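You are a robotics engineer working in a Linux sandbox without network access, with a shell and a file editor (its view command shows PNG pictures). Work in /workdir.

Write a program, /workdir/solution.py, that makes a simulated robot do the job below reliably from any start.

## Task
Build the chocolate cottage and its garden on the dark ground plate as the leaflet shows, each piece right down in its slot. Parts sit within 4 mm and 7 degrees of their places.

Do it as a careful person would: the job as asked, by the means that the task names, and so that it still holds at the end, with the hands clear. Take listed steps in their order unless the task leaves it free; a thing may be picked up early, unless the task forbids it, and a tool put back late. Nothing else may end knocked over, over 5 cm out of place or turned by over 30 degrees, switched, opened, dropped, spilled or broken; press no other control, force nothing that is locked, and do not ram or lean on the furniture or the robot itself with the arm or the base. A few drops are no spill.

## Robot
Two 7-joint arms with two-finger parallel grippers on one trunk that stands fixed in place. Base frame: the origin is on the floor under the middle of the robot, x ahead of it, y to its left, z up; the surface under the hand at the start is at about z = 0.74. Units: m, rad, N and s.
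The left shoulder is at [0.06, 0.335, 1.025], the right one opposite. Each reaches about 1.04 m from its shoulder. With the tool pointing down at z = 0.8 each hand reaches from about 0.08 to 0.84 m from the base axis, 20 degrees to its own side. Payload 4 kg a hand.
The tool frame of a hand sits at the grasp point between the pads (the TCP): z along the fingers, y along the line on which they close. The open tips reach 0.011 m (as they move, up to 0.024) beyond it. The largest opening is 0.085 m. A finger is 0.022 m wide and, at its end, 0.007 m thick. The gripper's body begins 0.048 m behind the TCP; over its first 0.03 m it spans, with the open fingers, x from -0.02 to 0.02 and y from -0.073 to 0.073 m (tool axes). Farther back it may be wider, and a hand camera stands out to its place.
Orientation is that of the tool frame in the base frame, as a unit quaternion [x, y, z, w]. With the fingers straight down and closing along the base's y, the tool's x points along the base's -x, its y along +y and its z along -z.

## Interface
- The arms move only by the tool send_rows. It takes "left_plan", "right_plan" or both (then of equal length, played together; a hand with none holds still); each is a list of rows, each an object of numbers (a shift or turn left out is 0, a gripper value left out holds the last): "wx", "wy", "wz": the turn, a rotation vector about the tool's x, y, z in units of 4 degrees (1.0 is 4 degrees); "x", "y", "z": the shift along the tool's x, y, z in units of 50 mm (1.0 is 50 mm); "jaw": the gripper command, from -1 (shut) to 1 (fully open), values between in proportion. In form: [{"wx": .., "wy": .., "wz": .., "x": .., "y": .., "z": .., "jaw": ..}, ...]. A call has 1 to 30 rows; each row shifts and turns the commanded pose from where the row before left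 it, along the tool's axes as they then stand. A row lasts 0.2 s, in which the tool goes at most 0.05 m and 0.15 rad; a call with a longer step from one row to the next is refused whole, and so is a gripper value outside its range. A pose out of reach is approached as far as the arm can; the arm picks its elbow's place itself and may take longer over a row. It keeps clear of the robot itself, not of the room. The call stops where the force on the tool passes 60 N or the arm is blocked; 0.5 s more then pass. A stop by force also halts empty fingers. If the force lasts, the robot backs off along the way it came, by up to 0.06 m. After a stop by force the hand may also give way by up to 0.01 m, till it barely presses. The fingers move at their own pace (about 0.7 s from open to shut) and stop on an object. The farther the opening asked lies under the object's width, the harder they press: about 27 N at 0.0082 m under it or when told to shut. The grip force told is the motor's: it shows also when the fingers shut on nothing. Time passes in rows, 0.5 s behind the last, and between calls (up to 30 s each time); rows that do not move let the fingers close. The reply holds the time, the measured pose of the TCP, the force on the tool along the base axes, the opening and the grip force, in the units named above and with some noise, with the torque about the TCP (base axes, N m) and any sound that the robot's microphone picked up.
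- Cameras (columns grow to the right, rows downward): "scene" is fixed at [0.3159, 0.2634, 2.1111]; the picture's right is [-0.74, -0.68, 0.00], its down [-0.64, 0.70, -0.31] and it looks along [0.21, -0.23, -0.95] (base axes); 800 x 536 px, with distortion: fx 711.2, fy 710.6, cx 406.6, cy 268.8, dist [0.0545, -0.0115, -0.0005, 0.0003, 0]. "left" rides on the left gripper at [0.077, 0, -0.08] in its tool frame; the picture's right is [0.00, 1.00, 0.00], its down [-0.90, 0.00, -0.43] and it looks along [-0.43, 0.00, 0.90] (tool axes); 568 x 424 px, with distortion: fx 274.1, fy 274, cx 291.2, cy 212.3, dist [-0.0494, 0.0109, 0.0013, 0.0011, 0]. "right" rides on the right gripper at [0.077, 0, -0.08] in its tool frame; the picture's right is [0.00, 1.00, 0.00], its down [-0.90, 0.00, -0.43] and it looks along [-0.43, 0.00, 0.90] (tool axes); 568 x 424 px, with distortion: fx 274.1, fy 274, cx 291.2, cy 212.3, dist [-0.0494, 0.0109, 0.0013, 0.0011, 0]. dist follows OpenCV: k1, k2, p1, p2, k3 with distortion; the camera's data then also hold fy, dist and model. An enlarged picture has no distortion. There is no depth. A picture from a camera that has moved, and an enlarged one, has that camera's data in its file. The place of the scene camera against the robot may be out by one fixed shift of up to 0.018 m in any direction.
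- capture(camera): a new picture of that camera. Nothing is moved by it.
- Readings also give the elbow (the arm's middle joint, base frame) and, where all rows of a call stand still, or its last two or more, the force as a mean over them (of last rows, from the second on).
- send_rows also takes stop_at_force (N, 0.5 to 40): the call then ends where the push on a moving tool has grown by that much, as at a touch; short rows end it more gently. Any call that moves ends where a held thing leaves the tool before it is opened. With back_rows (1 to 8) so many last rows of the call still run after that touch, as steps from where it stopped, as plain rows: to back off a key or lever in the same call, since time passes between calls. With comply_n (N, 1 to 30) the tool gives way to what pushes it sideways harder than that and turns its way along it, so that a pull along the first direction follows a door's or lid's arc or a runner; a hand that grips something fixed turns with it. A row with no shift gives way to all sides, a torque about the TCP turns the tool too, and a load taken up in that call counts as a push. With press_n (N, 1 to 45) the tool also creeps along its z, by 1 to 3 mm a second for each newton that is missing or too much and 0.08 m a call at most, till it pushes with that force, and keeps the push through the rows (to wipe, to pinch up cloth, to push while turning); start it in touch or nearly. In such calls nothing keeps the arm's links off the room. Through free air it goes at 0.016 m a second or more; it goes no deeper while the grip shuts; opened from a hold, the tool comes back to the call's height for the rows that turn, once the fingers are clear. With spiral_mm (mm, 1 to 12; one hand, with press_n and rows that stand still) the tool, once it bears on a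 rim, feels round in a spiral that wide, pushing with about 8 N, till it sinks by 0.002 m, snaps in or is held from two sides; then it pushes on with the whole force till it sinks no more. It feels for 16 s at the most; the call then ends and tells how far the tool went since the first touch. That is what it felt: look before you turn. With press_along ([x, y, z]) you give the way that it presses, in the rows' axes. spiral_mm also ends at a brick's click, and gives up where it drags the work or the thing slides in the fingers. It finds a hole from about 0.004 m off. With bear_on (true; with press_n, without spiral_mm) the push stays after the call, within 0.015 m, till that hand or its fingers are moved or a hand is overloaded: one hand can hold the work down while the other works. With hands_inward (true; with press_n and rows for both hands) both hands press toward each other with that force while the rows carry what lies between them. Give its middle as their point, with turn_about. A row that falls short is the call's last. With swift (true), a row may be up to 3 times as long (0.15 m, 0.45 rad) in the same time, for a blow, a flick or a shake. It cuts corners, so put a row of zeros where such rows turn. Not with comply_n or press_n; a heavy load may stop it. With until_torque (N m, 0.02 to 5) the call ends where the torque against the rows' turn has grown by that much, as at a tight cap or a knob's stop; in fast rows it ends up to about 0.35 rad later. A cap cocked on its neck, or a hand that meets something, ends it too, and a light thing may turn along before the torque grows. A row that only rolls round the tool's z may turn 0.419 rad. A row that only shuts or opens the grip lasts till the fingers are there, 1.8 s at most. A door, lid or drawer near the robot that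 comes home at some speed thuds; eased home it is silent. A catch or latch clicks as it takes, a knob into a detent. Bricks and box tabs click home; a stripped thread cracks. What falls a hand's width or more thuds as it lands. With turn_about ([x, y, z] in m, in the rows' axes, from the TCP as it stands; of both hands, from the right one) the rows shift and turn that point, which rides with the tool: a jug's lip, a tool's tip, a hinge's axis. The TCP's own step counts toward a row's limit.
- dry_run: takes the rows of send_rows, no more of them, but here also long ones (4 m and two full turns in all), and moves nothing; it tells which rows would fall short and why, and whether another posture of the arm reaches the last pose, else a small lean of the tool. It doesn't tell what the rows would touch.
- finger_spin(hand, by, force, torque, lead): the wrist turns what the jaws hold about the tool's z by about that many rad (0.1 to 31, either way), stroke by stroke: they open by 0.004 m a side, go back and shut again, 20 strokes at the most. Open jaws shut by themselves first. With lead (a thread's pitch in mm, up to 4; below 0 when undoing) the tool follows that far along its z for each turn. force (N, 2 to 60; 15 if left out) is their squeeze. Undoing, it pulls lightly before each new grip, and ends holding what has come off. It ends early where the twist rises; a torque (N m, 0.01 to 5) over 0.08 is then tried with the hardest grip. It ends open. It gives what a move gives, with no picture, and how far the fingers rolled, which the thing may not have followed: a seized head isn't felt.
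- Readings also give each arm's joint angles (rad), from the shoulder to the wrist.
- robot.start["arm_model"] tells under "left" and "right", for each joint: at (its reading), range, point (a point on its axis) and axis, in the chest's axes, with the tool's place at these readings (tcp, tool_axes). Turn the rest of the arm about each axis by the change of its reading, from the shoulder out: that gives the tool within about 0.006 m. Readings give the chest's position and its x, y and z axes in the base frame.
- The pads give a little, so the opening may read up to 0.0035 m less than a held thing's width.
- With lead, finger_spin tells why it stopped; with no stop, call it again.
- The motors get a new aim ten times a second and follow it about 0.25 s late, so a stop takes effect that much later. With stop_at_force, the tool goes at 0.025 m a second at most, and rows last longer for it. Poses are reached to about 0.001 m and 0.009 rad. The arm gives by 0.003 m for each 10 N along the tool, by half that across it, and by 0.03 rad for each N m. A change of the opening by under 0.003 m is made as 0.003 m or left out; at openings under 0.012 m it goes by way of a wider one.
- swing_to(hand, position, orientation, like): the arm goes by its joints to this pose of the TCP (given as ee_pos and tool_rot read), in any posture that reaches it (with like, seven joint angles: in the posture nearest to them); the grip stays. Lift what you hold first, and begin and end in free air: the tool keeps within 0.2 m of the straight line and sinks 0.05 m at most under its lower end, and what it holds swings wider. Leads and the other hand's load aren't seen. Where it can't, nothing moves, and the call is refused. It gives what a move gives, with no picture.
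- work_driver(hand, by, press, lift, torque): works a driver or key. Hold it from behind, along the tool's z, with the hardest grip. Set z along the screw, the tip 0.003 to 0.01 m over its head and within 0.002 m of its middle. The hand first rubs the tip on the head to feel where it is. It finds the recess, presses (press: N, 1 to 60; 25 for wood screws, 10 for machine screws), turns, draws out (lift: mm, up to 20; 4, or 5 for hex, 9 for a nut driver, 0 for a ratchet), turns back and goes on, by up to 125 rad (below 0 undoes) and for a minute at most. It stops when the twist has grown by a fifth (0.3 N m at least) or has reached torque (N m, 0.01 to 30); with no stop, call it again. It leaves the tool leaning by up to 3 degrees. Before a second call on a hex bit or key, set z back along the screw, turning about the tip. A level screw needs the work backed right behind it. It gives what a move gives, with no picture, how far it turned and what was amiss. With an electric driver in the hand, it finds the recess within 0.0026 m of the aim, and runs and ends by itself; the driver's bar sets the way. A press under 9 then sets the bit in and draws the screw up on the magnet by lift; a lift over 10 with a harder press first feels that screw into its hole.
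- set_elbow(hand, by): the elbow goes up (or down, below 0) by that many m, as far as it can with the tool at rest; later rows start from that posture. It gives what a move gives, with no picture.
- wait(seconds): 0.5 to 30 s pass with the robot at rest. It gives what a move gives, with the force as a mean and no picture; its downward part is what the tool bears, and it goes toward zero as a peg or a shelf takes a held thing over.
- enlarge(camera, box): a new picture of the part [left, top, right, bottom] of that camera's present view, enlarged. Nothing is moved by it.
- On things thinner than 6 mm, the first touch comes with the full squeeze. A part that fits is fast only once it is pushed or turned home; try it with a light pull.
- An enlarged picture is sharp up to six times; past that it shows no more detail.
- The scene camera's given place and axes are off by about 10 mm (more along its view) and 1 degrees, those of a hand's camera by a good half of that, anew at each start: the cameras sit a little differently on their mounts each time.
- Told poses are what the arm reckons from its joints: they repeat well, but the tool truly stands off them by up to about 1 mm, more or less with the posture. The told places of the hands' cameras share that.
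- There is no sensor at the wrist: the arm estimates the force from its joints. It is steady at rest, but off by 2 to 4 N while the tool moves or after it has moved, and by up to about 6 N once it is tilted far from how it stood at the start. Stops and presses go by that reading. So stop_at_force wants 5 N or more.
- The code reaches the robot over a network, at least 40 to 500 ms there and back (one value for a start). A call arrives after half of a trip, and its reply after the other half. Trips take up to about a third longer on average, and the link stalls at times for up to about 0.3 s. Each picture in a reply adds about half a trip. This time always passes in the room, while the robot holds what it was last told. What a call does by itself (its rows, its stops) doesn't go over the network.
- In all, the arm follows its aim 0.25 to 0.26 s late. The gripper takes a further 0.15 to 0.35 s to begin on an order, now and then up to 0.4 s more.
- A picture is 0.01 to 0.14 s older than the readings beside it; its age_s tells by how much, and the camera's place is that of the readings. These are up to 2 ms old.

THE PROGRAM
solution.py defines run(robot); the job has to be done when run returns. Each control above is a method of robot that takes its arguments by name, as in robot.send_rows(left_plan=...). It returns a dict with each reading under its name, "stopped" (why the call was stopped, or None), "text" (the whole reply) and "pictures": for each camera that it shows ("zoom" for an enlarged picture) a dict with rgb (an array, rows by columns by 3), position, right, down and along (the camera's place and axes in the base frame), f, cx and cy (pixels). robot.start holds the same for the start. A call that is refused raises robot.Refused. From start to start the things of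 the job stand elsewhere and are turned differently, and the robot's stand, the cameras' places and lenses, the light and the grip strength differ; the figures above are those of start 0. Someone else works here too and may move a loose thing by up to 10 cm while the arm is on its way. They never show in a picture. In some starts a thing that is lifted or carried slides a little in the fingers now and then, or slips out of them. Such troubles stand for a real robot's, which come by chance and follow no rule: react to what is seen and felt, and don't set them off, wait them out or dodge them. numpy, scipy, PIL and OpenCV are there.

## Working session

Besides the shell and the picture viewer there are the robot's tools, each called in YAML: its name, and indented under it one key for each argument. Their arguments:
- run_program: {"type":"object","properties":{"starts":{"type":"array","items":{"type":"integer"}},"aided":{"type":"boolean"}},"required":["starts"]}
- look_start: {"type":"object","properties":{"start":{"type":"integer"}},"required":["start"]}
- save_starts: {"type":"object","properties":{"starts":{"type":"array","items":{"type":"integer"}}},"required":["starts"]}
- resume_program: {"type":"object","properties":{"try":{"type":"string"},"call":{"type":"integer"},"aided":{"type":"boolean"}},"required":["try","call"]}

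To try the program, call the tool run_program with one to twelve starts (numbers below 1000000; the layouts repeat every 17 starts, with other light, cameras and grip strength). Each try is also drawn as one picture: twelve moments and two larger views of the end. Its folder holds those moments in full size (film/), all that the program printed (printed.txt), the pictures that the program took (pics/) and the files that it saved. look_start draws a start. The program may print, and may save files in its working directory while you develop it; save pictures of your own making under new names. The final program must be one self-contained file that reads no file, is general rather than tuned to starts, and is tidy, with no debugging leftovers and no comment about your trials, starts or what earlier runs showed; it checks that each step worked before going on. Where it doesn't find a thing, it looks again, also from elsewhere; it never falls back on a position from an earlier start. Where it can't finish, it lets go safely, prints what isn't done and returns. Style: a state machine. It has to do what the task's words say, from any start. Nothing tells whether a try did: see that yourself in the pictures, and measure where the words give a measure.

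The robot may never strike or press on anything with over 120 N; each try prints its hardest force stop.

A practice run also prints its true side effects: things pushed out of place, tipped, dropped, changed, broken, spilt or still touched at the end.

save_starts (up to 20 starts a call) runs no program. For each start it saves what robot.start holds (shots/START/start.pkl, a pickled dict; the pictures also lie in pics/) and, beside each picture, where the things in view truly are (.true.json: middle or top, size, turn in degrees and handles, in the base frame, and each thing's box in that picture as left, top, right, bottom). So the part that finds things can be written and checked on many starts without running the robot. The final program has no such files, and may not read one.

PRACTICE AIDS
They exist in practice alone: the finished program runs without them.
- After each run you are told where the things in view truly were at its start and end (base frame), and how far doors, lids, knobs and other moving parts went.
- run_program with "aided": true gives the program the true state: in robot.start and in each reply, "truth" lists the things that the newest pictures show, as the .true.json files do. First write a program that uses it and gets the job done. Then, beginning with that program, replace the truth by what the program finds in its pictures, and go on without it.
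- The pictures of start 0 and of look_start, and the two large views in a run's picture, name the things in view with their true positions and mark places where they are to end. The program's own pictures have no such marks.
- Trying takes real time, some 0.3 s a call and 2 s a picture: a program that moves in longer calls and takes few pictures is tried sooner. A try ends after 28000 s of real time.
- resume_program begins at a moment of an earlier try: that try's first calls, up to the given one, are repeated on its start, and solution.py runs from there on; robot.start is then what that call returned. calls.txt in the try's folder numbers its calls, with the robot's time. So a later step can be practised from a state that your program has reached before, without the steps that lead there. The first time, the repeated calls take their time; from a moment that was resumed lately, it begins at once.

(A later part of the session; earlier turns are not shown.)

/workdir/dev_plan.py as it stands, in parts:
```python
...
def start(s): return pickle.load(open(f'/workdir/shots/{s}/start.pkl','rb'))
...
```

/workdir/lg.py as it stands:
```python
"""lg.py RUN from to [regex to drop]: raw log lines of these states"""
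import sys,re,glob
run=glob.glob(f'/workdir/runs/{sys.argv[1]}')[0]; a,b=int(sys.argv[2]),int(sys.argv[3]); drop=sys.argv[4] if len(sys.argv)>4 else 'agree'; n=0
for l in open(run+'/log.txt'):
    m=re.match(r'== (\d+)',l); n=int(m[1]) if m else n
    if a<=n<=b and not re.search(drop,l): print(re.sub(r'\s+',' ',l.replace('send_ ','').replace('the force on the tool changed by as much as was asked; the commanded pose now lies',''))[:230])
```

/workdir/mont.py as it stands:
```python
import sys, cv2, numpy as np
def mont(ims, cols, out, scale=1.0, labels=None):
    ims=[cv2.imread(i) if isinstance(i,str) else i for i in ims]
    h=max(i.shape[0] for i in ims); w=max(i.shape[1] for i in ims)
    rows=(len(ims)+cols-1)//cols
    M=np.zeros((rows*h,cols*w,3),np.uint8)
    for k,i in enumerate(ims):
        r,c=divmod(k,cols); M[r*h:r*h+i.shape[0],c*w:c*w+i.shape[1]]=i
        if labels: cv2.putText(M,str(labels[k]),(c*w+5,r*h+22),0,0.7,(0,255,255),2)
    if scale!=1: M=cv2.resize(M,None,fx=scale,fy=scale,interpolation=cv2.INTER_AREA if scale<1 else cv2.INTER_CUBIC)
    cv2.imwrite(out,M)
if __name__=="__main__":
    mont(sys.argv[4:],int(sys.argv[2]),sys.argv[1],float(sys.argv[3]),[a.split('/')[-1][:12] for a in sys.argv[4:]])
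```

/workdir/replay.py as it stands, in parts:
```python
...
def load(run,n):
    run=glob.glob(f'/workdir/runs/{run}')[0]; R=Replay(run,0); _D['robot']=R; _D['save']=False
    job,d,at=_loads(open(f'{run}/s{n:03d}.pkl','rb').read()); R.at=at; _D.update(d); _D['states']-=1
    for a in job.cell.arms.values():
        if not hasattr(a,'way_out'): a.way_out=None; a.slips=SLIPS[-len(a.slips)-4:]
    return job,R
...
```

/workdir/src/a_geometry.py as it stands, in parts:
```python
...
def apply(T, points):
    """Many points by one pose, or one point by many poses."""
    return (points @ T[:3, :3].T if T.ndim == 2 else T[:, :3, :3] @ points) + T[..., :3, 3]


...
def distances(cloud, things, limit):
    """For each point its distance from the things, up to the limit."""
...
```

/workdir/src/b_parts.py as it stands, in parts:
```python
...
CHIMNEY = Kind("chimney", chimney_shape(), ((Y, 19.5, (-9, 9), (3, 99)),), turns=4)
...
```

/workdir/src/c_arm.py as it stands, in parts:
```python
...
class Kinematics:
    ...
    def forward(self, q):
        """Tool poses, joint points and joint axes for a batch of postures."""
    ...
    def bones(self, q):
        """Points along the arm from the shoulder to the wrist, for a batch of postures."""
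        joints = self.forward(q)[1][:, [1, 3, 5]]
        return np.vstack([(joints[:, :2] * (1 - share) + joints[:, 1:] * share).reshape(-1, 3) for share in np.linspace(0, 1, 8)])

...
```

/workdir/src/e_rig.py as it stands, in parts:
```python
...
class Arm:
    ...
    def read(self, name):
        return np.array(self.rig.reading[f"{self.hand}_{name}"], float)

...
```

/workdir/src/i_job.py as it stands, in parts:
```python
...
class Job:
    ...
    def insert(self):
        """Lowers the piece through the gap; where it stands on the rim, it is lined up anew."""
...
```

View /workdir/v/o2.png

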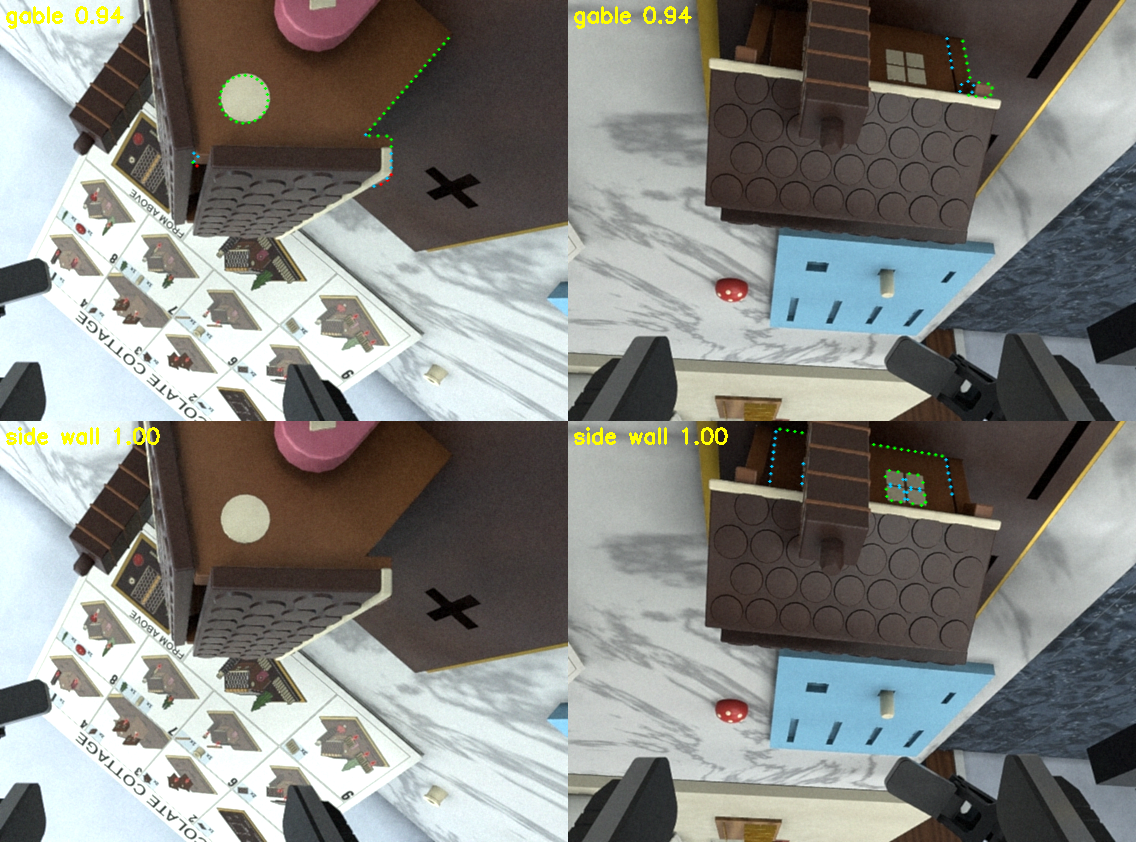

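```bash
cd /workdir; python3 lg.py 016_start7 54 61 'XXX' | cut -c1-200 | grep -v "agree roof"; python3 - <<'E'
import pickle,numpy as np
for s in (7,5,8,0,3,9,6):
    R=pickle.load(open(f'/workdir/runs/016_start{s}/replies.pkl','rb'))
    last=None
    for i,(c,r) in enumerate(R):
        if isinstance(r,dict) and r.get('truth'):
            for t in r['truth']:
                if t['name'].endswith('chimney') or t['name']=='chimney':
                    k=(tuple(np.round(t['centre'],3)),t['yaw'],t['tilt'])
                    if k!=last: print(s,i,r.get('time_s'),k); last=k
E
```

```text
== 54 CHOOSE [right roof] call 281 t 465 cpu 72 
 PLAN 1.1 right w57 tilt 15 back 0 rise 70 -> right w57 tilt 42 back 35 rise 72 cpu 0.9 
== 55 LOCATE [right roof] call 281 t 465 cpu 73 
 282 swing r n0 [ 713.8 -283.4 943.1] F [ 2. -1. 1.] open 85.3 0.0 t 473 dq 0.04 
 283 r n3 [ 763.9 -278.9 880.9] F [ 2. 0. -0.] open 85.3 0.1 t 474 
 AT roof [ 786. -274.4 749.1] yaw -77.6 tilt 0.0 
 TRUE chocolate roof [ 786. -275. 749.] -77.0 0 
== 56 PICK [right roof] call 284 t 474 cpu 73 
 285 r n1 jaw [ 763.5 -279.3 881.8] F [ 0. -2. -0.] open 69.3 0.0 t 476 
 286 r n2 [ 774.4 -277.1 836.7] F [ 1. -2. 0.] open 69.3 0.1 t 477 
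 287 r n8 [ 774.5 -277.4 807.9] F [ 2. -2. 1.] open 69.3 0.1 t 479 
 289 r n12 [ 774.6 -276.1 767.6] F [ 1. -3. 1.] open 69.3 0.1 t 482 
 290 r n1 [ 774. -277.2 767.6] F [-0. -3. 2.] open 69.3 0.1 t 483 
 291 r n1 jaw [ 774. -277.2 768.1] F [ 0. -3. 2.] open 56.8 43.9 t 485 
 292 r n4 [ 774.3 -276.8 787.9] F [ 1. -1. -2.] open 56.8 44.1 t 486 
 293 r n2 [ 773.6 -277.9 837.9] F [ 1. -2. -0.] open 56.8 43.7 t 487 
== 57 CARRY [right roof] call 293 t 487 cpu 73 
 294 swing l n0 [ 399.8 400.1 1019.8] F [-1. -0. 1.] open 85.3 0.2 t 492 dq 0.05 
 295 r n5 [ 723.3 -281.5 953.4] F [ 1. -0. 1.] open 56.8 43.4 t 494 
 296 swing r n0 [683.7 -95.6 919.2] F [ 3. -3. -1.] open 56.8 43.7 t 497 dq 0.02 
 297 r n1 [683.7 -96.9 911.1] F [-1. -2. 0.] open 56.8 43.9 t 498 
 298 swing l n0 [664.7 52.6 962.4] F [-0. 2. 0.] open 85.3 0.1 t 502 dq 0.01 
 agree ground plate 0.90 n419 pic115 [-0.1 -0. -0.1 -0. 0.1 0. ] [-0.1 0.3 -0.2 0.1 -0. -0. ] 
 MEASURE h 73.5 stray 1.06 off [-48.04 -0.02 55.65 0.03 0.02 -0.02] inhand [1.05 0.13 0.52 0.4 0.07 0.16] plate [674.05 -56.7 -90.07] 
== 58 ALIGN [right roof] call 300 t 502 cpu 75 
 301 r n1 [683.3 -97.1 911.2] F [1. 0. 0.] open 56.8 44.0 t 504 
 302 r n15 [683.7 -96.8 855. ] F [ 1. -1. 1.] open 56.8 43.8 t 508 
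 agree ground plate 0.91 n431 pic117 [-0.1 -0.1 -0.1 -0. 0.1 0. ] [-0. 0.3 -0.2 0.1 -0. -0. ] 
 MEASURE h 17.3 stray 0.78 off [-11.63 -0.26 12.82 0. 0.16 -0.04] inhand [1.07 0.15 0.48 0.54 0.1 0.17] plate [674.02 -56.7 -90.07] 
== 59 INSERT [right roof] call 304 t 508 cpu 76 
 305 r n9 [683.8 -96.9 838.7] F [ 2. -1. 1.] open 56.8 43.8 t 512 
 agree ground plate 0.93 n405 pic119 [ 0. -0. -0.2 -0. 0. 0. ] [-0. 0.2 -0.3 0.1 -0.1 -0.1] 
 MEASURE h 0.6 stray 0.67 off [-0.89 -0.1 0.13 0.18 0.21 0.12] inhand [1.07 0.15 0.37 0.64 0.22 0.05] plate [673.93 -56.6 -90.07] 
== 60 RELEASE [right roof] call 307 t 512 cpu 77 
 308 r n1 jaw [684. -96.8 838.6] F [ 2. -1. 1.] open 64.0 0.1 t 515 
 309 r n10 [ 675.1 -117.8 884.2] F [ 1. -2. -1.] open 64.0 0.1 t 518 
 310 r n1 [ 675.4 -119.4 911.5] F [ 1. -2. 0.] open 64.0 0.0 t 518 
== 61 CHECK [left roof] call 310 t 518 cpu 77 
 311 r n1 jaw [ 675.2 -119.2 911.7] F [ 0. -2. 0.] open 84.8 0.1 t 520 
 agree ground plate 0.95 n546 pic121 [-0. -0.1 -0.2 0. 0. 0. ] [-0.1 0.3 -0.3 0.1 -0. -0.1] 
 agree gable 0.97 n60 pic121 
 agree gable 0.89 n45 pic121 
 agree side wall 1.00 n45 pic121 
 agree side wall 0.98 n45 pic121 
 agree chimney 0.73 n37 pic121 
 agree door 0.85 n33 pic121 
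 AT roof [695.9 -84.2 824.2] yaw -90.1 tilt 40.1 
 SEAT right roof [-0.19 -0.04 0.06 0.07 0.1 -0.04] 
 TRUE chocolate roof [696. -85. 824.] -90.0 40 
7 0 2.6 ((np.float64(0.681), np.float64(0.17), np.float64(0.799)), -89.0, 0)
7 220 374.4 ((np.float64(0.681), np.float64(0.17), np.float64(0.8)), -89.0, 0)
7 221 375.8 ((np.float64(0.68), np.float64(0.17), np.float64(0.819)), -89.0, 0)
7 222 376.8 ((np.float64(0.682), np.float64(0.17), np.float64(0.872)), -89.0, 0)
7 224 382.8 ((np.float64(0.682), np.float64(0.169), np.float64(0.936)), -89.0, 0)
7 225 385.7 ((np.float64(0.715), np.float64(-0.133), np.float64(0.937)), -90.0, 0)
7 226 386.6 ((np.float64(0.715), np.float64(-0.133), np.float64(0.919)), -90.0, 0)
7 227 389.4 ((np.float64(0.715), np.float64(-0.133), np.float64(0.919)), -90.0, 1)
7 230 391.8 ((np.float64(0.714), np.float64(-0.134), np.float64(0.919)), -90.0, 0)
7 231 397.8 ((np.float64(0.714), np.float64(-0.133), np.float64(0.816)), -90.0, 0)
7 232 398.6 ((np.float64(0.715), np.float64(-0.134), np.float64(0.815)), -90.0, 0)
7 233 399.4 ((np.float64(0.714), np.float64(-0.134), np.float64(0.815)), -90.0, 0)
7 236 402.9 ((np.float64(0.714), np.float64(-0.134), np.float64(0.803)), -90.0, 0)
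7 329 551.1 ((np.float64(0.715), np.float64(-0.128), np.float64(0.805)), -90.0, 7)
7 358 None ((np.float64(0.715), np.float64(-0.129), np.float64(0.805)), -90.0, 6)
7 360 619.2 ((np.float64(0.714), np.float64(-0.129), np.float64(0.804)), -90.0, 5)
5 0 2.5 ((np.float64(0.741), np.float64(0.241), np.float64(0.799)), -75.0, 0)
5 215 391.1 ((np.float64(0.741), np.float64(0.241), np.float64(0.8)), -75.0, 0)
5 216 392.5 ((np.float64(0.741), np.float64(0.24), np.float64(0.82)), -75.0, 0)
5 217 393.5 ((np.float64(0.741), np.float64(0.241), np.float64(0.871)), -75.0, 0)
5 218 397.3 ((np.float64(0.741), np.float64(0.241), np.float64(0.87)), -75.0, 0)
5 219 398.7 ((np.float64(0.741), np.float64(0.24), np.float64(0.935)), -75.0, 0)
5 220 401.2 ((np.float64(0.685), np.float64(-0.123), np.float64(0.935)), -105.0, 0)
5 221 401.9 ((np.float64(0.685), np.float64(-0.122), np.float64(0.919)), -105.0, 1)
5 225 406.8 ((np.float64(0.685), np.float64(-0.122), np.float64(0.919)), -105.0, 0)
5 226 412.8 ((np.float64(0.685), np.float64(-0.123), np.float64(0.814)), -105.0, 0)
5 227 413.6 ((np.float64(0.684), np.float64(-0.122), np.float64(0.813)), -105.0, 0)
5 230 416.9 ((np.float64(0.684), np.float64(-0.122), np.float64(0.803)), -105.0, 0)
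5 233 419.5 ((np.float64(0.685), np.float64(-0.122), np.float64(0.803)), -105.0, 0)
5 404 None ((np.float64(0.685), np.float64(-0.123), np.float64(0.803)), -105.0, 0)
8 0 2.7 ((np.float64(0.71), np.float64(0.177), np.float64(0.799)), -89.0, 0)
8 197 393.2 ((np.float64(0.71), np.float64(0.177), np.float64(0.8)), -89.0, 0)
8 198 394.9 ((np.float64(0.71), np.float64(0.177), np.float64(0.82)), -89.0, 0)
8 199 396.2 ((np.float64(0.71), np.float64(0.177), np.float64(0.872)), -89.0, 0)
8 200 397.6 ((np.float64(0.709), np.float64(0.176), np.float64(0.936)), -89.0, 0)
8 201 403.7 ((np.float64(0.376), np.float64(0.404), np.float64(0.989)), -100.0, 60)
8 202 409.6 ((np.float64(0.735), np.float64(-0.131), np.float64(0.937)), -171.0, 0)
8 203 410.7 ((np.float64(0.736), np.float64(-0.13), np.float64(0.92)), -171.0, 0)
8 206 414.1 ((np.float64(0.735), np.float64(-0.13), np.float64(0.92)), -171.0, 0)
8 207 420.2 ((np.float64(0.738), np.float64(-0.128), np.float64(0.815)), -171.0, 0)
8 208 421.2 ((np.float64(0.736), np.float64(-0.129), np.float64(0.816)), -171.0, 0)
8 209 422.1 ((np.float64(0.736), np.float64(-0.129), np.float64(0.815)), -171.0, 0)
8 210 None ((np.float64(0.736), np.float64(-0.129), np.float64(0.814)), -171.0, 0)
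8 212 424.6 ((np.float64(0.736), np.float64(-0.128), np.float64(0.815)), -171.0, 0)
8 214 None ((np.float64(0.736), np.float64(-0.129), np.float64(0.815)), -171.0, 0)
8 215 428.3 ((np.float64(0.736), np.float64(-0.129), np.float64(0.803)), -171.0, 0)
0 0 2.2 ((np.float64(0.711), np.float64(0.22), np.float64(0.799)), -82.0, 0)
0 212 421.2 ((np.float64(0.711), np.float64(0.22), np.float64(0.8)), -82.0, 0)
0 213 422.7 ((np.float64(0.712), np.float64(0.219), np.float64(0.819)), -82.0, 0)
0 214 423.9 ((np.float64(0.711), np.float64(0.22), np.float64(0.872)), -82.0, 0)
0 215 427.6 ((np.float64(0.711), np.float64(0.219), np.float64(0.872)), -82.0, 0)
0 216 428.9 ((np.float64(0.711), np.float64(0.22), np.float64(0.937)), -82.0, 0)
0 217 432.2 ((np.float64(0.755), np.float64(-0.152), np.float64(0.935)), -95.0, 0)
0 218 433.1 ((np.float64(0.756), np.float64(-0.152), np.float64(0.921)), -96.0, 0)
0 219 435.5 ((np.float64(0.756), np.float64(-0.152), np.float64(0.92)), -96.0, 0)
0 222 437.7 ((np.float64(0.755), np.float64(-0.151), np.float64(0.92)), -96.0, 0)
0 223 443.8 ((np.float64(0.755), np.float64(-0.152), np.float64(0.813)), -95.0, 0)
0 224 444.8 ((np.float64(0.755), np.float64(-0.152), np.float64(0.814)), -95.0, 0)
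0 227 449.2 ((np.float64(0.756), np.float64(-0.152), np.float64(0.815)), -95.0, 0)
0 230 454.7 ((np.float64(0.755), np.float64(-0.152), np.float64(0.804)), -95.0, 0)
0 233 459.6 ((np.float64(0.755), np.float64(-0.152), np.float64(0.803)), -95.0, 0)
3 0 2.3 ((np.float64(0.681), np.float64(0.201), np.float64(0.799)), -86.0, 0)
3 186 401.4 ((np.float64(0.681), np.float64(0.201), np.float64(0.8)), -86.0, 0)
3 187 402.9 ((np.float64(0.681), np.float64(0.201), np.float64(0.819)), -86.0, 0)
3 188 404.0 ((np.float64(0.68), np.float64(0.201), np.float64(0.871)), -86.0, 0)
3 189 405.6 ((np.float64(0.68), np.float64(0.201), np.float64(0.936)), -86.0, 0)
3 190 408.9 ((np.float64(0.74), np.float64(-0.131), np.float64(0.936)), -79.0, 0)
3 191 410.1 ((np.float64(0.787), np.float64(-0.117), np.float64(0.919)), -79.0, 0)
3 192 421.8 ((np.float64(0.787), np.float64(-0.117), np.float64(0.92)), -79.0, 0)
3 195 425.2 ((np.float64(0.788), np.float64(-0.119), np.float64(0.921)), -79.0, 1)
3 196 432.0 ((np.float64(0.788), np.float64(-0.118), np.float64(0.814)), -79.0, 0)
3 198 None ((np.float64(0.788), np.float64(-0.119), np.float64(0.814)), -79.0, 0)
3 199 436.6 ((np.float64(0.788), np.float64(-0.119), np.float64(0.814)), -79.0, 1)
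3 202 440.7 ((np.float64(0.788), np.float64(-0.119), np.float64(0.803)), -79.0, 0)
9 0 2.5 ((np.float64(0.753), np.float64(0.226), np.float64(0.799)), -74.0, 0)
9 196 395.9 ((np.float64(0.754), np.float64(0.227), np.float64(0.8)), -74.0, 1)
9 197 397.4 ((np.float64(0.754), np.float64(0.227), np.float64(0.82)), -74.0, 1)
9 198 398.6 ((np.float64(0.753), np.float64(0.226), np.float64(0.87)), -74.0, 1)
9 199 400.8 ((np.float64(0.643), np.float64(0.241), np.float64(1.046)), -74.0, 0)
9 200 404.9 ((np.float64(0.756), np.float64(-0.112), np.float64(0.935)), -76.0, 0)
9 201 405.8 ((np.float64(0.755), np.float64(-0.112), np.float64(0.919)), -76.0, 1)
9 203 None ((np.float64(0.755), np.float64(-0.113), np.float64(0.919)), -76.0, 1)
9 204 None ((np.float64(0.755), np.float64(-0.112), np.float64(0.919)), -76.0, 1)
9 205 410.2 ((np.float64(0.756), np.float64(-0.111), np.float64(0.919)), -76.0, 1)
9 206 416.1 ((np.float64(0.755), np.float64(-0.112), np.float64(0.816)), -75.0, 1)
9 209 418.6 ((np.float64(0.755), np.float64(-0.111), np.float64(0.815)), -75.0, 0)
9 212 422.2 ((np.float64(0.755), np.float64(-0.111), np.float64(0.803)), -75.0, 0)
9 215 425.0 ((np.float64(0.755), np.float64(-0.111), np.float64(0.803)), -76.0, 0)
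6 0 2.5 ((np.float64(0.698), np.float64(0.204), np.float64(0.799)), -89.0, 0)
6 246 495.8 ((np.float64(0.698), np.float64(0.205), np.float64(0.8)), -89.0, 0)
6 247 497.3 ((np.float64(0.698), np.float64(0.205), np.float64(0.82)), -89.0, 0)
6 248 498.3 ((np.float64(0.698), np.float64(0.204), np.float64(0.871)), -89.0, 0)
6 250 503.9 ((np.float64(0.698), np.float64(0.204), np.float64(0.935)), -89.0, 0)
6 251 507.0 ((np.float64(0.717), np.float64(-0.152), np.float64(0.935)), -94.0, 1)
6 252 508.0 ((np.float64(0.715), np.float64(-0.151), np.float64(0.919)), -94.0, 0)
6 253 512.0 ((np.float64(0.716), np.float64(-0.151), np.float64(0.919)), -94.0, 0)
6 256 514.2 ((np.float64(0.717), np.float64(-0.154), np.float64(0.919)), -94.0, 1)
6 257 520.2 ((np.float64(0.717), np.float64(-0.154), np.float64(0.816)), -93.0, 1)
6 258 521.0 ((np.float64(0.717), np.float64(-0.153), np.float64(0.816)), -94.0, 1)
6 261 None ((np.float64(0.717), np.float64(-0.153), np.float64(0.815)), -94.0, 1)
6 262 527.4 ((np.float64(0.716), np.float64(-0.153), np.float64(0.803)), -94.0, 0)
6 263 None ((np.float64(0.716), np.float64(-0.153), np.float64(0.804)), -94.0, 1)
6 265 531.9 ((np.float64(0.717), np.float64(-0.154), np.float64(0.803)), -94.0, 0)
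6 425 819.8 ((np.float64(0.717), np.float64(-0.153), np.float64(0.803)), -94.0, 0)
```

```bash
cd /workdir; cat > /tmp/t12.py <<'E'
import sys; sys.argv=['x']
exec(open('/workdir/replay.py').read().split("if __name__")[0])
job,R=load('016_start7',65); cell=job.cell; arm=cell.arms['right']
reps=[r for c,r in R.replies]
for i in range(326,332):
    r=reps[i]; print(i,R.replies[i][0], r if isinstance(r,str) else (r.get('time_s'),r.get('right_ee_pos'),r.get('right_joint angles'),r.get('right_elbow')))
print(reps[329]['text'][:1500])
a,b=np.array(reps[328]['right_joint angles']),np.array(reps[329]['right_joint angles'])
ch=[t for t in cell.things if t.kind is CHIMNEY]
for s in np.linspace(0,1,11):
    q=a+(b-a)*s; T=arm.model.forward(q)[0][0]
    c=apply(T,arm.outline); print(round(s,1),T[:3,3]*1000,'low',c[:,2].min()*1000,'dist',distances(c,ch,0.3).min()*1000, distances(arm.model.bones(q),ch,0.3).min()*1000)
E
python3 /tmp/t12.py
```

```text
326 send_rows (540.0, [0.7795, -0.3691, 0.8362], [-0.127, 1.005, -0.229, 0.967, 0.302, 0.942, -0.351], [0.4111, -0.38, 1.251])
327 swing_to (543.6, [0.7798, -0.3691, 0.8364], [-0.127, 1.005, -0.229, 0.967, 0.302, 0.941, -0.351], [0.4111, -0.38, 1.251])
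328 send_rows (545.8, [0.6703, -0.3638, 1.012], [-0.194, 0.588, -0.295, 1.216, 0.253, 1.114, -0.347], [0.2869, -0.3801, 1.376])
329 swing_to (551.1, [0.5223, -0.0478, 0.942], [-0.515, 0.778, -1.206, 2.079, 1.649, 0.227, -0.105], [0.3091, -0.4822, 1.329])
330 send_rows (552.1, [0.5655, -0.0203, 0.9411], [-0.424, 0.866, -1.194, 1.923, 1.459, 0.291, 0.126], [0.3449, -0.4692, 1.3021])
331 swing_to (558.3, [0.565, -0.0212, 0.9407], [-0.424, 0.86, -1.189, 1.929, 1.468, 0.286, 0.113], [0.344, -0.4679, 1.3029])
time_s: 551.1
left_ee_pos: [0.3999, 0.3998, 1.0196]
left_tool_rot: [0.745, 0.667, 0.0, 0.001]
left_force: [0.8, -1.3, -1.6]
left_moment: [0.35, 0.26, -0.05]
left_opening: 0.0853
left_gripper_force: 0.1
left_joint angles: [-1.222, 0.588, -1.585, 1.784, 0.597, 1.401, -1.939]
left_elbow: [0.127, 0.5481, 1.3789]
right_ee_pos: [0.5223, -0.0478, 0.942]
right_tool_rot: [0.589, 0.705, 0.392, -0.046]
right_force: [0.6, -1.0, 0.8]
right_moment: [-0.2, -0.22, 0.36]
right_opening: 0.0568
right_gripper_force: 36.5
right_joint angles: [-0.515, 0.778, -1.206, 2.079, 1.649, 0.227, -0.105]
right_elbow: [0.3091, -0.4822, 1.329]
chest position: [0.0001, -0.0001, 1.0248]
chest axes: [[1.0, 0.0, 0.0], [0.0, 1.0, 0.0], [0.0, 0.0, 1.0]]
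0.0 [ 669.98 -364.01 1012.19] low 990.5733617860145 dist 177.4329268922812 300.0
0.1 [ 670.36 -364.36  984.94] low 961.0032122299466 dist 156.23421338485133 300.0
0.2 [ 671.61 -356.99  961.87] low 935.7071533214862 dist 143.36969924641613 300.0
0.3 [ 672.85 -341.05  942.84] low 914.8899353498747 dist 125.57823784044614 300.0
0.4 [ 672.57 -316.11  927.89] low 898.5159185872471 dist 105.54449340251311 300.0
0.5 [ 668.7  -282.4   917.28] low 886.745235806442 dist 70.39649452590811 300.0
0.6 [ 658.93 -240.98  911.43] low 879.8983630384569 dist 42.263004409881994 300.0
0.7 [ 640.98 -193.74  910.83] low 878.3382211872371 dist 47.362589444740955 300.0
0.8 [ 612.91 -143.48  915.78] low 882.2922187447487 dist 58.54431147582565 300.0
0.9 [573.44 -93.65 926.23] low 891.5697006431134 dist 86.48717212456285 300.0
1.0 [522.12 -48.15 941.57] low 904.786843700451 dist 133.4029665584701 300.0
```

View /workdir/runs/016_start7/film/09_558s.png

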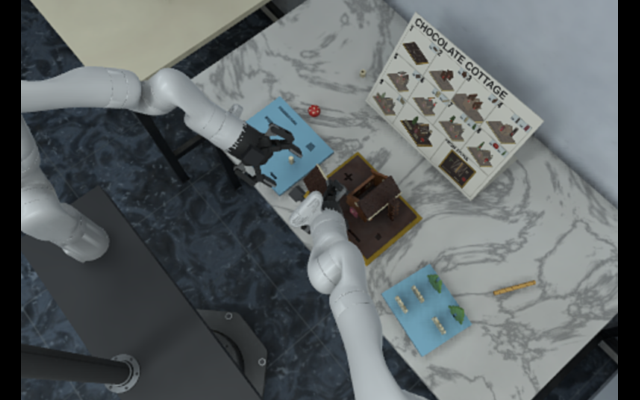

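```bash
cd /workdir; cat > /tmp/t13.py <<'E'
import pickle,numpy as np,glob
from scipy.spatial.transform import Rotation as Ro
np.set_printoptions(precision=0,suppress=True,linewidth=200)
first=True
for run in sorted(glob.glob('/workdir/runs/01[46]_start*')):
    try: R=pickle.load(open(run+'/replies.pkl','rb'))
    except Exception as e: continue
    prev={}
    print('#',run[-10:],len(R))
    for i,(c,r) in enumerate(R):
        if not isinstance(r,dict) or not r.get('truth') or 'left_ee_pos' not in r: continue
        if first: print(r['truth'][3]); first=False
        for h in('left','right'):
            p=np.array(r[h+'_ee_pos']); M=Ro.from_quat(r[h+'_tool_rot']).as_matrix()
            grip=r[h+'_gripper_force']>0.5
            near=[t for t in r['truth'] if np.linalg.norm(np.array(t['centre'])-p)<0.075 and 'rack' not in t['name'] and 'plate' not in t['name']]
            if h in prev:
                t0,loc0,p0,z0,nlift=prev[h]
                same=[t for t in r['truth'] if t['name']==t0['name']]
                if same:
                    t=min(same,key=lambda t:np.linalg.norm(M.T@(np.array(t['centre'])-p)-loc0))
                    loc=M.T@(np.array(t['centre'])-p)
                    if np.linalg.norm(loc-loc0)>0.0035 and np.linalg.norm(p-p0)>0.004 and (grip or r[h+'_opening']<z0-0.001):
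                        print('  ',i,c,h[0],t['name'],'moved',(loc-loc0)*1000,'from',p0*1000,'to',p*1000,'now',np.array(t['centre'])*1000,'tilt',t0['tilt'],t['tilt'],'F',r[h+'_gripper_force'],'open',r[h+'_opening'],'step',nlift)
                    prev[h]=(t,loc,p,r[h+'_opening'],nlift+1)
                if not grip: prev.pop(h)
            elif grip and near:
                t=min(near,key=lambda t:np.linalg.norm(np.array(t['centre'])-p-M[:,2]*0.025)); prev[h]=(t,M.T@(np.array(t['centre'])-p),p,r[h+'_opening'],0)
E
python3 /tmp/t13.py
```

```text
# 014_start0 334
{'name': 'chocolate side wall', 'centre': [0.61, 0.327, 0.775], 'size': [0.082, 0.008, 0.063], 'yaw': -82.0, 'tilt': 0, 'foot_top_z': [0.744, 0.807]}
# 014_start1 413
# 014_start2 301
   112 swing_to l chocolate side wall moved [-78. -17. 135.] from [ 496.  301. 1004.] to [678.   5. 988.] now [682.  21. 789.] tilt 1 2 F 16.5 open 0.0 step 4
# 014_start3 331
# 014_start4 733
# 014_start5 397
# 016_start0 735
   558 send_rows r toadstool stalk moved [ 6. -1. -8.] from [ 675. -164.  808.] to [ 675. -163.  800.] now [ 685. -162.  765.] tilt 0 2 F 2.0 open 0.0365 step 0
   598 send_rows r toadstool stalk moved [-0. -1. 21.] from [ 680. -169.  786.] to [ 681. -168.  806.] now [ 686. -162.  764.] tilt 2 0 F 1.9 open 0.0355 step 6
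   599 send_rows r toadstool stalk moved [-0. -1. 96.] from [ 681. -168.  806.] to [ 680. -169.  902.] now [ 686. -162.  764.] tilt 0 0 F 2.1 open 0.0355 step 7
   605 send_rows r toadstool stalk moved [  -1.    1. -102.] from [ 680. -168.  900.] to [ 679. -167.  798.] now [ 686. -162.  764.] tilt 0 0 F 1.7 open 0.0355 step 11
   610 send_rows r toadstool stalk moved [  0.   0. -10.] from [ 680. -167.  797.] to [ 679. -167.  787.] now [ 686. -162.  764.] tilt 0 0 F 1.8 open 0.0355 step 14
   645 send_rows r toadstool stalk moved [-0. -0. 21.] from [ 680. -168.  787.] to [ 680. -169.  807.] now [ 686. -163.  764.] tilt 1 0 F 1.5 open 0.036 step 6
   646 send_rows r toadstool stalk moved [ 1.  0. 94.] from [ 680. -169.  807.] to [ 679. -169.  900.] now [ 686. -163.  764.] tilt 0 0 F 1.3 open 0.036 step 7
   652 send_rows r toadstool stalk moved [   1.   -0. -105.] from [ 680. -168.  901.] to [ 679. -169.  796.] now [ 686. -163.  764.] tilt 0 0 F 1.5 open 0.036 step 11
   657 send_rows r toadstool stalk moved [ -0.   0. -10.] from [ 679. -168.  797.] to [ 679. -168.  788.] now [ 686. -163.  764.] tilt 0 0 F 1.1 open 0.036 step 14
   707 send_rows r toadstool stalk moved [ 1. -1. 22.] from [ 681. -168.  785.] to [ 681. -168.  805.] now [ 686. -162.  764.] tilt 2 0 F 1.8 open 0.0355 step 6
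   708 send_rows r toadstool stalk moved [ 0. -0. 93.] from [ 681. -168.  805.] to [ 681. -168.  899.] now [ 686. -162.  764.] tilt 0 0 F 1.7 open 0.0355 step 7
   714 send_rows r toadstool stalk moved [  -0.    0. -104.] from [ 680. -167.  899.] to [ 680. -167.  794.] now [ 686. -162.  764.] tilt 0 0 F 1.8 open 0.0355 step 11
   719 send_rows r toadstool stalk moved [  0.  -1. -12.] from [ 681. -166.  796.] to [ 681. -167.  785.] now [ 686. -162.  765.] tilt 0 0 F 1.6 open 0.0355 step 14
# 016_start2 381
   88 swing_to l chocolate gable moved [-4. -1.  6.] from [696. 330. 973.] to [674. -45. 973.] now [675. -56. 922.] tilt 0 0 F 19.7 open 0.0081 step 4
   331 swing_to l chocolate roof moved [ 57.   5. 163.] from [519.  50. 939.] to [515. 127. 960.] now [508.  95. 769.] tilt 30 60 F 0.1 open 0.0485 step 4
# 016_start3 715
   529 send_rows r toadstool stalk moved [ 6. -1. -6.] from [ 716. -151.  809.] to [ 717. -152.  800.] now [ 724. -149.  764.] tilt 0 0 F 3.0 open 0.0348 step 1
   580 send_rows r toadstool stalk moved [-5.  0. 20.] from [ 719. -153.  790.] to [ 718. -153.  809.] now [ 724. -149.  764.] tilt 0 0 F 0.7 open 0.0352 step 6
   581 send_rows r toadstool stalk moved [-26.  -0.  91.] from [ 718. -153.  809.] to [ 719. -153.  904.] now [ 724. -149.  764.] tilt 0 0 F 1.6 open 0.0352 step 7
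   587 send_rows r toadstool stalk moved [ 26.   1. -98.] from [ 720. -154.  902.] to [ 720. -153.  801.] now [ 724. -149.  764.] tilt 0 0 F 1.0 open 0.0352 step 11
   590 send_rows r toadstool stalk moved [  2.  -0. -10.] from [ 720. -153.  801.] to [ 720. -153.  792.] now [ 724. -149.  765.] tilt 0 0 F 1.2 open 0.0352 step 12
   640 send_rows r toadstool stalk moved [-5. -0. 19.] from [ 720. -153.  790.] to [ 720. -154.  810.] now [ 724. -149.  764.] tilt 0 0 F 1.2 open 0.0352 step 6
   641 send_rows r toadstool stalk moved [-23.   0.  90.] from [ 720. -154.  810.] to [ 719. -154.  903.] now [ 724. -149.  764.] tilt 0 0 F 0.8 open 0.0352 step 7
   647 send_rows r toadstool stalk moved [ 26.  -1. -99.] from [ 719. -153.  903.] to [ 720. -154.  800.] now [ 724. -149.  764.] tilt 0 0 F 1.2 open 0.0352 step 11
   652 send_rows r toadstool stalk moved [  2.   0. -10.] from [ 720. -154.  801.] to [ 720. -154.  790.] now [ 724. -149.  764.] tilt 0 0 F 1.1 open 0.0352 step 14
   688 send_rows r toadstool stalk moved [-6.  0. 19.] from [ 714. -154.  792.] to [ 714. -154.  812.] now [ 724. -149.  764.] tilt 0 0 F 1.3 open 0.0364 step 6
   689 send_rows r toadstool stalk moved [-24.   0.  89.] from [ 714. -154.  812.] to [ 714. -154.  904.] now [ 724. -149.  764.] tilt 0 0 F 1.3 open 0.0364 step 7
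   695 send_rows r toadstool stalk moved [ 26.   1. -99.] from [ 714. -154.  905.] to [ 714. -154.  802.] now [ 724. -149.  764.] tilt 0 0 F 1.6 open 0.0364 step 11
   700 send_rows r toadstool stalk moved [ 3. -0. -9.] from [ 714. -154.  803.] to [ 714. -154.  794.] now [ 724. -149.  764.] tilt 0 0 F 1.0 open 0.0364 step 14
# 016_start5 836
   62 swing_to r chocolate gable moved [-4.  0.  3.] from [ 420. -109. 1117.] to [ 678.  -98. 1019.] now [684. -78. 974.] tilt 30 2 F 36.2 open 0.0067 step 4
   319 send_rows r chocolate roof moved [43.  2. 44.] from [ 735. -269.  785.] to [ 736. -270.  876.] now [ 755. -271.  806.] tilt 0 67 F 28.7 open 0.0575 step 1
   321 swing_to r chocolate roof moved [ 4. -1.  1.] from [ 625. -280. 1010.] to [525. -56. 987.] now [554. -14. 934.] tilt 67 56 F 29.0 open 0.0573 step 3
   348 swing_to l chocolate roof moved [-3.  1.  2.] from [ 472.   93. 1047.] to [647.  14. 968.] now [647.  -6. 946.] tilt 44 40 F 27.9 open 0.0545 step 3
   553 send_rows r toadstool stalk moved [ 7.  0. -7.] from [ 608. -124.  808.] to [ 607. -124.  799.] now [ 614. -122.  765.] tilt 0 1 F 1.2 open 0.0355 step 2
   590 send_rows r toadstool stalk moved [ 1.  1. 21.] from [ 609. -123.  794.] to [ 609. -123.  815.] now [ 615. -122.  764.] tilt 2 0 F 1.3 open 0.036 step 6
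   591 send_rows r toadstool stalk moved [-0.  0. 95.] from [ 609. -123.  815.] to [ 608. -122.  909.] now [ 615. -122.  764.] tilt 0 0 F 1.7 open 0.036 step 7
   597 send_rows r toadstool stalk moved [  -1.   -1. -101.] from [ 608. -124.  907.] to [ 609. -124.  806.] now [ 615. -122.  764.] tilt 0 0 F 1.9 open 0.036 step 11
   602 send_rows r toadstool stalk moved [-0. -0. -9.] from [ 608. -123.  805.] to [ 609. -123.  796.] now [ 615. -122.  764.] tilt 0 0 F 1.5 open 0.036 step 14
   651 send_rows r toadstool stalk moved [-0. -1. 20.] from [ 610. -122.  787.] to [ 610. -123.  807.] now [ 614. -121.  764.] tilt 0 0 F 1.5 open 0.0348 step 6
   652 send_rows r toadstool stalk moved [-1.  1. 94.] from [ 610. -123.  807.] to [ 609. -122.  902.] now [ 614. -121.  764.] tilt 0 0 F 1.7 open 0.0348 step 7
   658 send_rows r toadstool stalk moved [   0.    1. -102.] from [ 611. -124.  900.] to [ 611. -124.  798.] now [ 614. -121.  764.] tilt 0 0 F 2.2 open 0.0348 step 11
   663 send_rows r toadstool stalk moved [  0.  -0. -10.] from [ 610. -123.  797.] to [ 610. -123.  788.] now [ 614. -121.  764.] tilt 0 0 F 1.4 open 0.0348 step 14
   732 swing_to r chocolate fence moved [-0.  0.  5.] from [ 558. -269.  922.] to [599.  22. 920.] now [606.  20. 893.] tilt 0 0 F 34.6 open 0.0452 step 3
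# 016_start6 599
   70 swing_to r chocolate gable moved [-2. -0.  4.] from [ 400. -400. 1020.] to [ 747. -108.  956.] now [749. -81. 925.] tilt 45 1 F 27.8 open 0.0072 step 5
   181 send_rows l chocolate side wall moved [-76. -55.  62.] from [612. 328. 838.] to [612. 326. 889.] now [666. 358. 756.] tilt 0 90 F 22.4 open 0.0 step 1
# 016_start7 490
   328 send_rows r chocolate roof moved [-22.  -0.  26.] from [ 780. -369.  836.] to [ 670. -364. 1012.] now [ 683. -366.  964.] tilt 0 55 F 36.7 open 0.0568 step 3
# 016_start8 606
   84 send_rows l chocolate gable moved [-3.  0. 12.] from [721. 337. 813.] to [721. 337. 833.] now [722. 297. 799.] tilt 1 0 F 32.0 open 0.008 step 0
   158 send_rows l chocolate side wall moved [-0.  1.  4.] from [ 655.   -3. 1003.] to [698. -27. 936.] now [703. -27. 891.] tilt 0 3 F 32.7 open 0.008 step 4
   273 send_rows r chocolate roof moved [-24.  -1. 104.] from [ 742. -291.  787.] to [ 741. -290.  876.] now [ 761. -287.  752.] tilt 0 0 F 0.0 open 0.0484 step 1
   291 send_rows r chocolate roof moved [-1. -1.  4.] from [ 746. -287.  786.] to [ 746. -288.  876.] now [ 762. -287.  855.] tilt 1 5 F 27.3 open 0.0572 step 1
   494 send_rows r lower tree half moved [ 3.  0. 30.] from [ 650. -314.  824.] to [ 649. -314.  844.] now [ 648. -275.  789.] tilt 0 36 F 1.7 open 0.004 step 0
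   495 send_rows r lower tree half moved [-17.  -0.  11.] from [ 649. -314.  844.] to [ 650. -313.  863.] now [ 648. -279.  788.] tilt 36 29 F 24.4 open 0.0 step 1
   496 send_rows r lower tree half moved [-15.   0.  14.] from [ 650. -313.  863.] to [ 649. -313.  883.] now [ 648. -279.  788.] tilt 29 29 F 24.6 open 0.0 step 2
   497 send_rows r lower tree half moved [-42.  -1.  44.] from [ 649. -313.  883.] to [ 650. -313.  944.] now [ 648. -279.  788.] tilt 29 29 F 24.2 open 0.0 step 3
# 016_start9 733
   559 send_rows l toadstool stalk moved [ 6.  0. -7.] from [ 685. -147.  809.] to [ 685. -146.  799.] now [ 693. -144.  764.] tilt 0 0 F 1.3 open 0.036 step 0
   597 send_rows r toadstool stalk moved [-6. -1. 21.] from [ 684. -151.  792.] to [ 684. -151.  813.] now [ 693. -144.  764.] tilt 2 0 F 0.7 open 0.0364 step 6
   598 send_rows r toadstool stalk moved [-25.   1.  90.] from [ 684. -151.  813.] to [ 683. -151.  906.] now [ 693. -144.  764.] tilt 0 0 F 0.9 open 0.0364 step 7
   604 send_rows r toadstool stalk moved [ 25.  -0. -99.] from [ 685. -150.  906.] to [ 685. -150.  803.] now [ 693. -144.  764.] tilt 0 0 F 1.1 open 0.0364 step 11
   607 send_rows r toadstool stalk moved [  3.   1. -11.] from [ 685. -150.  803.] to [ 686. -150.  793.] now [ 694. -144.  765.] tilt 0 2 F 0.7 open 0.0364 step 12
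   658 send_rows r toadstool stalk moved [-6. -1. 20.] from [ 690. -150.  786.] to [ 690. -150.  806.] now [ 694. -144.  764.] tilt 2 0 F 1.8 open 0.0352 step 6
   659 send_rows r toadstool stalk moved [-23.  -1.  90.] from [ 690. -150.  806.] to [ 689. -151.  899.] now [ 694. -144.  764.] tilt 0 0 F 1.6 open 0.0352 step 7
   665 send_rows r toadstool stalk moved [  26.   -0. -102.] from [ 689. -150.  900.] to [ 689. -148.  794.] now [ 694. -144.  764.] tilt 0 0 F 1.2 open 0.0352 step 11
   670 send_rows r toadstool stalk moved [  2.   0. -10.] from [ 689. -150.  797.] to [ 689. -149.  787.] now [ 694. -144.  764.] tilt 0 0 F 1.8 open 0.0352 step 14
   707 send_rows r toadstool stalk moved [-4. -1. 20.] from [ 685. -151.  794.] to [ 684. -152.  814.] now [ 694. -144.  764.] tilt 3 0 F 1.4 open 0.0364 step 6
   708 send_rows r toadstool stalk moved [-24.   0.  92.] from [ 684. -152.  814.] to [ 684. -152.  908.] now [ 694. -144.  764.] tilt 0 0 F 1.3 open 0.0364 step 7
   714 send_rows r toadstool stalk moved [ 26.   0. -99.] from [ 684. -151.  907.] to [ 684. -150.  804.] now [ 694. -144.  764.] tilt 0 0 F 1.3 open 0.0364 step 11
   717 send_rows r toadstool stalk moved [  2.   0. -10.] from [ 684. -150.  804.] to [ 685. -150.  795.] now [ 694. -144.  765.] tilt 0 2 F 1.8 open 0.0364 step 12
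```

```bash
cd /workdir; python3 -c "import mujoco; print(mujoco.__version__)"; pip list 2>/dev/null | head -40; python3 - <<'E'
import json,glob
d=json.load(open(glob.glob('/workdir/shots/0/pics/*scene.true.json')[0]))
print([ (t['name']) for t in (d if isinstance(d,list) else d.get('things',d))])
E
cat truth.py; cat dev_plan2.py
```

```text
3.10.0
['chocolate ground plate', 'chocolate gable', 'chocolate gable', 'chocolate side wall', 'chocolate side wall', 'pink chocolate door', 'chocolate chimney', 'toadstool stalk', 'lower tree half', 'upper tree half', 'chocolate fence', 'chocolate fence', 'chocolate fence', 'chocolate roof', 'chocolate roof', 'wafer roll']
import json,glob,numpy as np
def things(s):
    out=[]
    for f in sorted(glob.glob(f'shots/{s}/pics/*.true.json')):
        for t in json.load(open(f))['things']:
            if not any(t['name']==o['name'] and t['centre']==o['centre'] for o in out): out.append(t)
    return out
if __name__=='__main__':
    import pickle
    for s in range(17):
        T=things(s); st=pickle.load(open(f'shots/{s}/start.pkl','rb'))
        def g(n): return ' '.join('(%.3f %.3f %4.0f)'%(t['centre'][0],t['centre'][1],t['yaw']) for t in T if t['name']==n)
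        print(s,'z',T[0]['foot_top_z'],'plate',g('chocolate ground plate'),'gab',g('chocolate gable'),'lt',g('lower tree half'),'roof',g('chocolate roof'),'waf',g('wafer roll'),'hat',g('toadstool hat'),'top',g('chimney top'),st['chest position'],st['left_ee_pos'],st['right_ee_pos'])
    S={}
    for s in range(17):
        for t in things(s): S.setdefault(t['name'],set()).add((tuple(t['size']),t['tilt']))
    print(S)
"""dev_plan2.py layouts...: plans every step offline"""
import glob,pickle,time,sys
src=open('/workdir/dev_plan.py').read().split("if __name__")[0].replace('[abcef]_*','*'); exec(src)
def fresh(s):
    class Rb: start=globals()['start'](s)
    job=Job(Rb); cell=job.cell; W=[t for t in layout(s) if t.parent is None]
    for r in list(cell.missing):
        t=[w for w in W if w.kind is r.kind][0]; W.remove(t); r.put(t.pose); cell.missing.remove(r)
    return job
def d(w): return "-" if w is None else "w%.0f t%.0f b%.0f"%(w.width/MM,np.degrees(np.arccos(-(w.part@w.grip)[2,2])),w.back/MM)
if __name__=='__main__':
  for s in map(int,sys.argv[1:]):
    job=fresh(s); cell=job.cell; out=[]
    while job.todo:
        st=job.step; t=time.process_time()
        try:
            job.choose(); p=job.plan; piece=p.piece
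            out.append(f"{st.name[:9]}:{p.cost:.1f}{p.picker.hand[0]}{p.placer.hand[0] if p.meeting else ''}"+(f'({time.process_time()-t:.0f}s)' if time.process_time()-t>10 else ''))
        except Setback as e:
            out.append(f'{st.name}:NONE'); piece=[x for x in cell.things if x.kind is st.kind and x not in job.placed.values()][0]
        piece.put(cell.plate.pose@st.seat,cell.plate); job.placed[st]=piece
    print(s,' '.join(out),flush=True)
```

```bash
cd /workdir; cat dev_plan.py | head -40; cat > /tmp/t14.py <<'E'
import pickle,numpy as np,cv2,sys
sys.path.insert(0,'/workdir')
from mont import mont
ims=[]
for s in (0,2,4,7,9,13):
    st=pickle.load(open(f'/workdir/shots/{s}/start.pkl','rb')); p=st['pictures']['scene']
    xs=np.arange(1.15,0.35,-0.003); ys=np.arange(0.75,-0.75,-0.003)
    P=np.stack(np.broadcast_arrays(xs[:,None],ys[None,:],0.74),-1)-np.array(p['position'])
    L=np.stack([P@np.array(p[k]) for k in('right','down','along')],-1)
    K=np.array([[p['f'],0,p['cx']],[0,p['fy'],p['cy']],[0,0,1]])
    px=cv2.projectPoints(L.reshape(-1,3),np.zeros(3),np.zeros(3),K,np.array(p['dist'],float))[0].reshape(len(xs),len(ys),2).astype(np.float32)
    im=cv2.remap(p['rgb'],px[...,0],px[...,1],cv2.INTER_LINEAR)[...,::-1].copy()
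    for x in (0.45,0.5,0.9,1.0): r=int((1.15-x)/0.003); im[r,::3]=(0,0,255)
    for y in (-0.55,0,0.55): c=int((0.75-y)/0.003); im[::3,c]=(0,0,255)
    ims.append(im)
mont(ims,2,'/workdir/v/m.png')
E
python3 /tmp/t14.py
```

```text
import glob,pickle,time,sys
exec(''.join(open(f).read() for f in sorted(glob.glob('/workdir/src/[abcef]_*.py'))))
from truth import things as truth
np.set_printoptions(precision=2,suppress=True,linewidth=160)
# hat / pot places read off the top-down mosaics (pixel in tile)
HP={0:((157,134),(106,136)),1:((149,149),(113,146)),2:((144,111),(116,75)),3:((148,140),(175,146)),4:((162,141),(155,95)),5:((190,121),(127,112)),6:((177,86),(126,139)),7:((140,149),(136,70)),8:((167,130),(141,88)),9:((155,129),(132,129)),10:((141,118),(152,78)),11:((174,130),(143,116)),12:((162,103),(124,73)),13:((190,117),(153,113)),14:((171,115),(164,82)),15:((178,129),(144,94)),16:((190,108),(129,71))}
def layout(s):
    T=truth(s); g=lambda n:[t for t in T if t['name']==n]; P=lambda t:shift([t['centre'][0],t['centre'][1],0.74])@turn(Z,t['yaw'])
    plate=Thing(PLATE.shape,P(g('chocolate ground plate')[0]),kind=PLATE); out=[plate]
    gab=min(g('chocolate gable'),key=lambda t:t['centre'][0]) if len(g('chocolate gable'))==2 else None
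    hr=P(gab)@standing(55,-25,0) if gab else P(g('chocolate chimney')[0])@standing(-65,-60,0)
    lt=g('lower tree half'); gr=P(lt[0])@standing(40,-50,0) if lt else P(g('upper tree half')[0])@standing(-50,-50,0)
    for k,M in ((HOUSE_RACK,hr),(GARDEN_RACK,gr)):
        r=Thing(k.shape,M,kind=k); out.append(r)
        out+=[Thing(c.shape,standing(x,y,RACK_FLOOR),r,c) for c,x,y in RACKS[k]]
    out+=[Thing(ROOF.shape,P(t),kind=ROOF) for t in g('chocolate roof')]
    w=g('wafer roll'); w=P(w[0]) if w else shift([0.7,-0.5,0.74])@turn(Z,-90)
    out.append(Thing(WAFER.shape,w@standing(0,0,5.5)@turn(X,90),kind=WAFER))
    for k,(u,v) in zip((HAT,POT),HP[s%17]): out.append(Thing(k.shape,shift([1.15-v*0.0025,0.6-u*0.0025,0.74]),kind=k))
    return out
def start(s): return pickle.load(open(f'/workdir/shots/{s}/start.pkl','rb'))
if __name__=='__main__':
    for k in (GABLE,WALL,DOOR,CHIMNEY,ROOF,FENCE,LOWER_TREE,UPPER_TREE,STALK,POT,HAT,WAFER):
        t=time.time(); print(k.name,len(grips_of(k).costs),round(time.time()-t,1),end='; ')
    print(len(hand_at(0.02).skin))
    table=Thing(Shape([box((400,1300),(-800,800),(-40,0),'table')]),shift(Z*0.74))
    for s in map(int,sys.argv[1:]):
        class Rb: start=start(s)
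        rig=Rig(Rb); arms={h:Arm(rig,h) for h in HANDS}; W=layout(s); plate=W[0]; done={}
        for st in leaflet_steps():
            t=time.time()
            piece=min([x for x in W if x.kind is st.kind and x not in done.values()],key=lambda x:x.middle[0]); G=grips_of(st.kind)
            seat=raised(plate.pose@st.seat,st.let_go*MM); env=[x for x in W if x is not piece]+[table]
            def rise(T):
                top=max(x.corners[:,2].max() for x in env[:-1]+[plate] if np.linalg.norm((x.middle-T[:3,3])[:2])<0.13 or x is plate)
                return max(0.04,top+0.02-apply(T,st.kind.shape.corners)[:,2].min())
            V={h:(Visit(arms[h],st.kind,G,piece.pose,env,PICK_GAP,max(0.08,rise(piece.pose))),Visit(arms[h],st.kind,G,seat,env,RELEASE_GAP,rise(seat))) for h in HANDS}
            t1=time.time()-t
            (c,g),h=min(((cheapest_grip(G.costs,V[h]),h) for h in HANDS),key=lambda e:e[0][0])
            def d(v,g):
```

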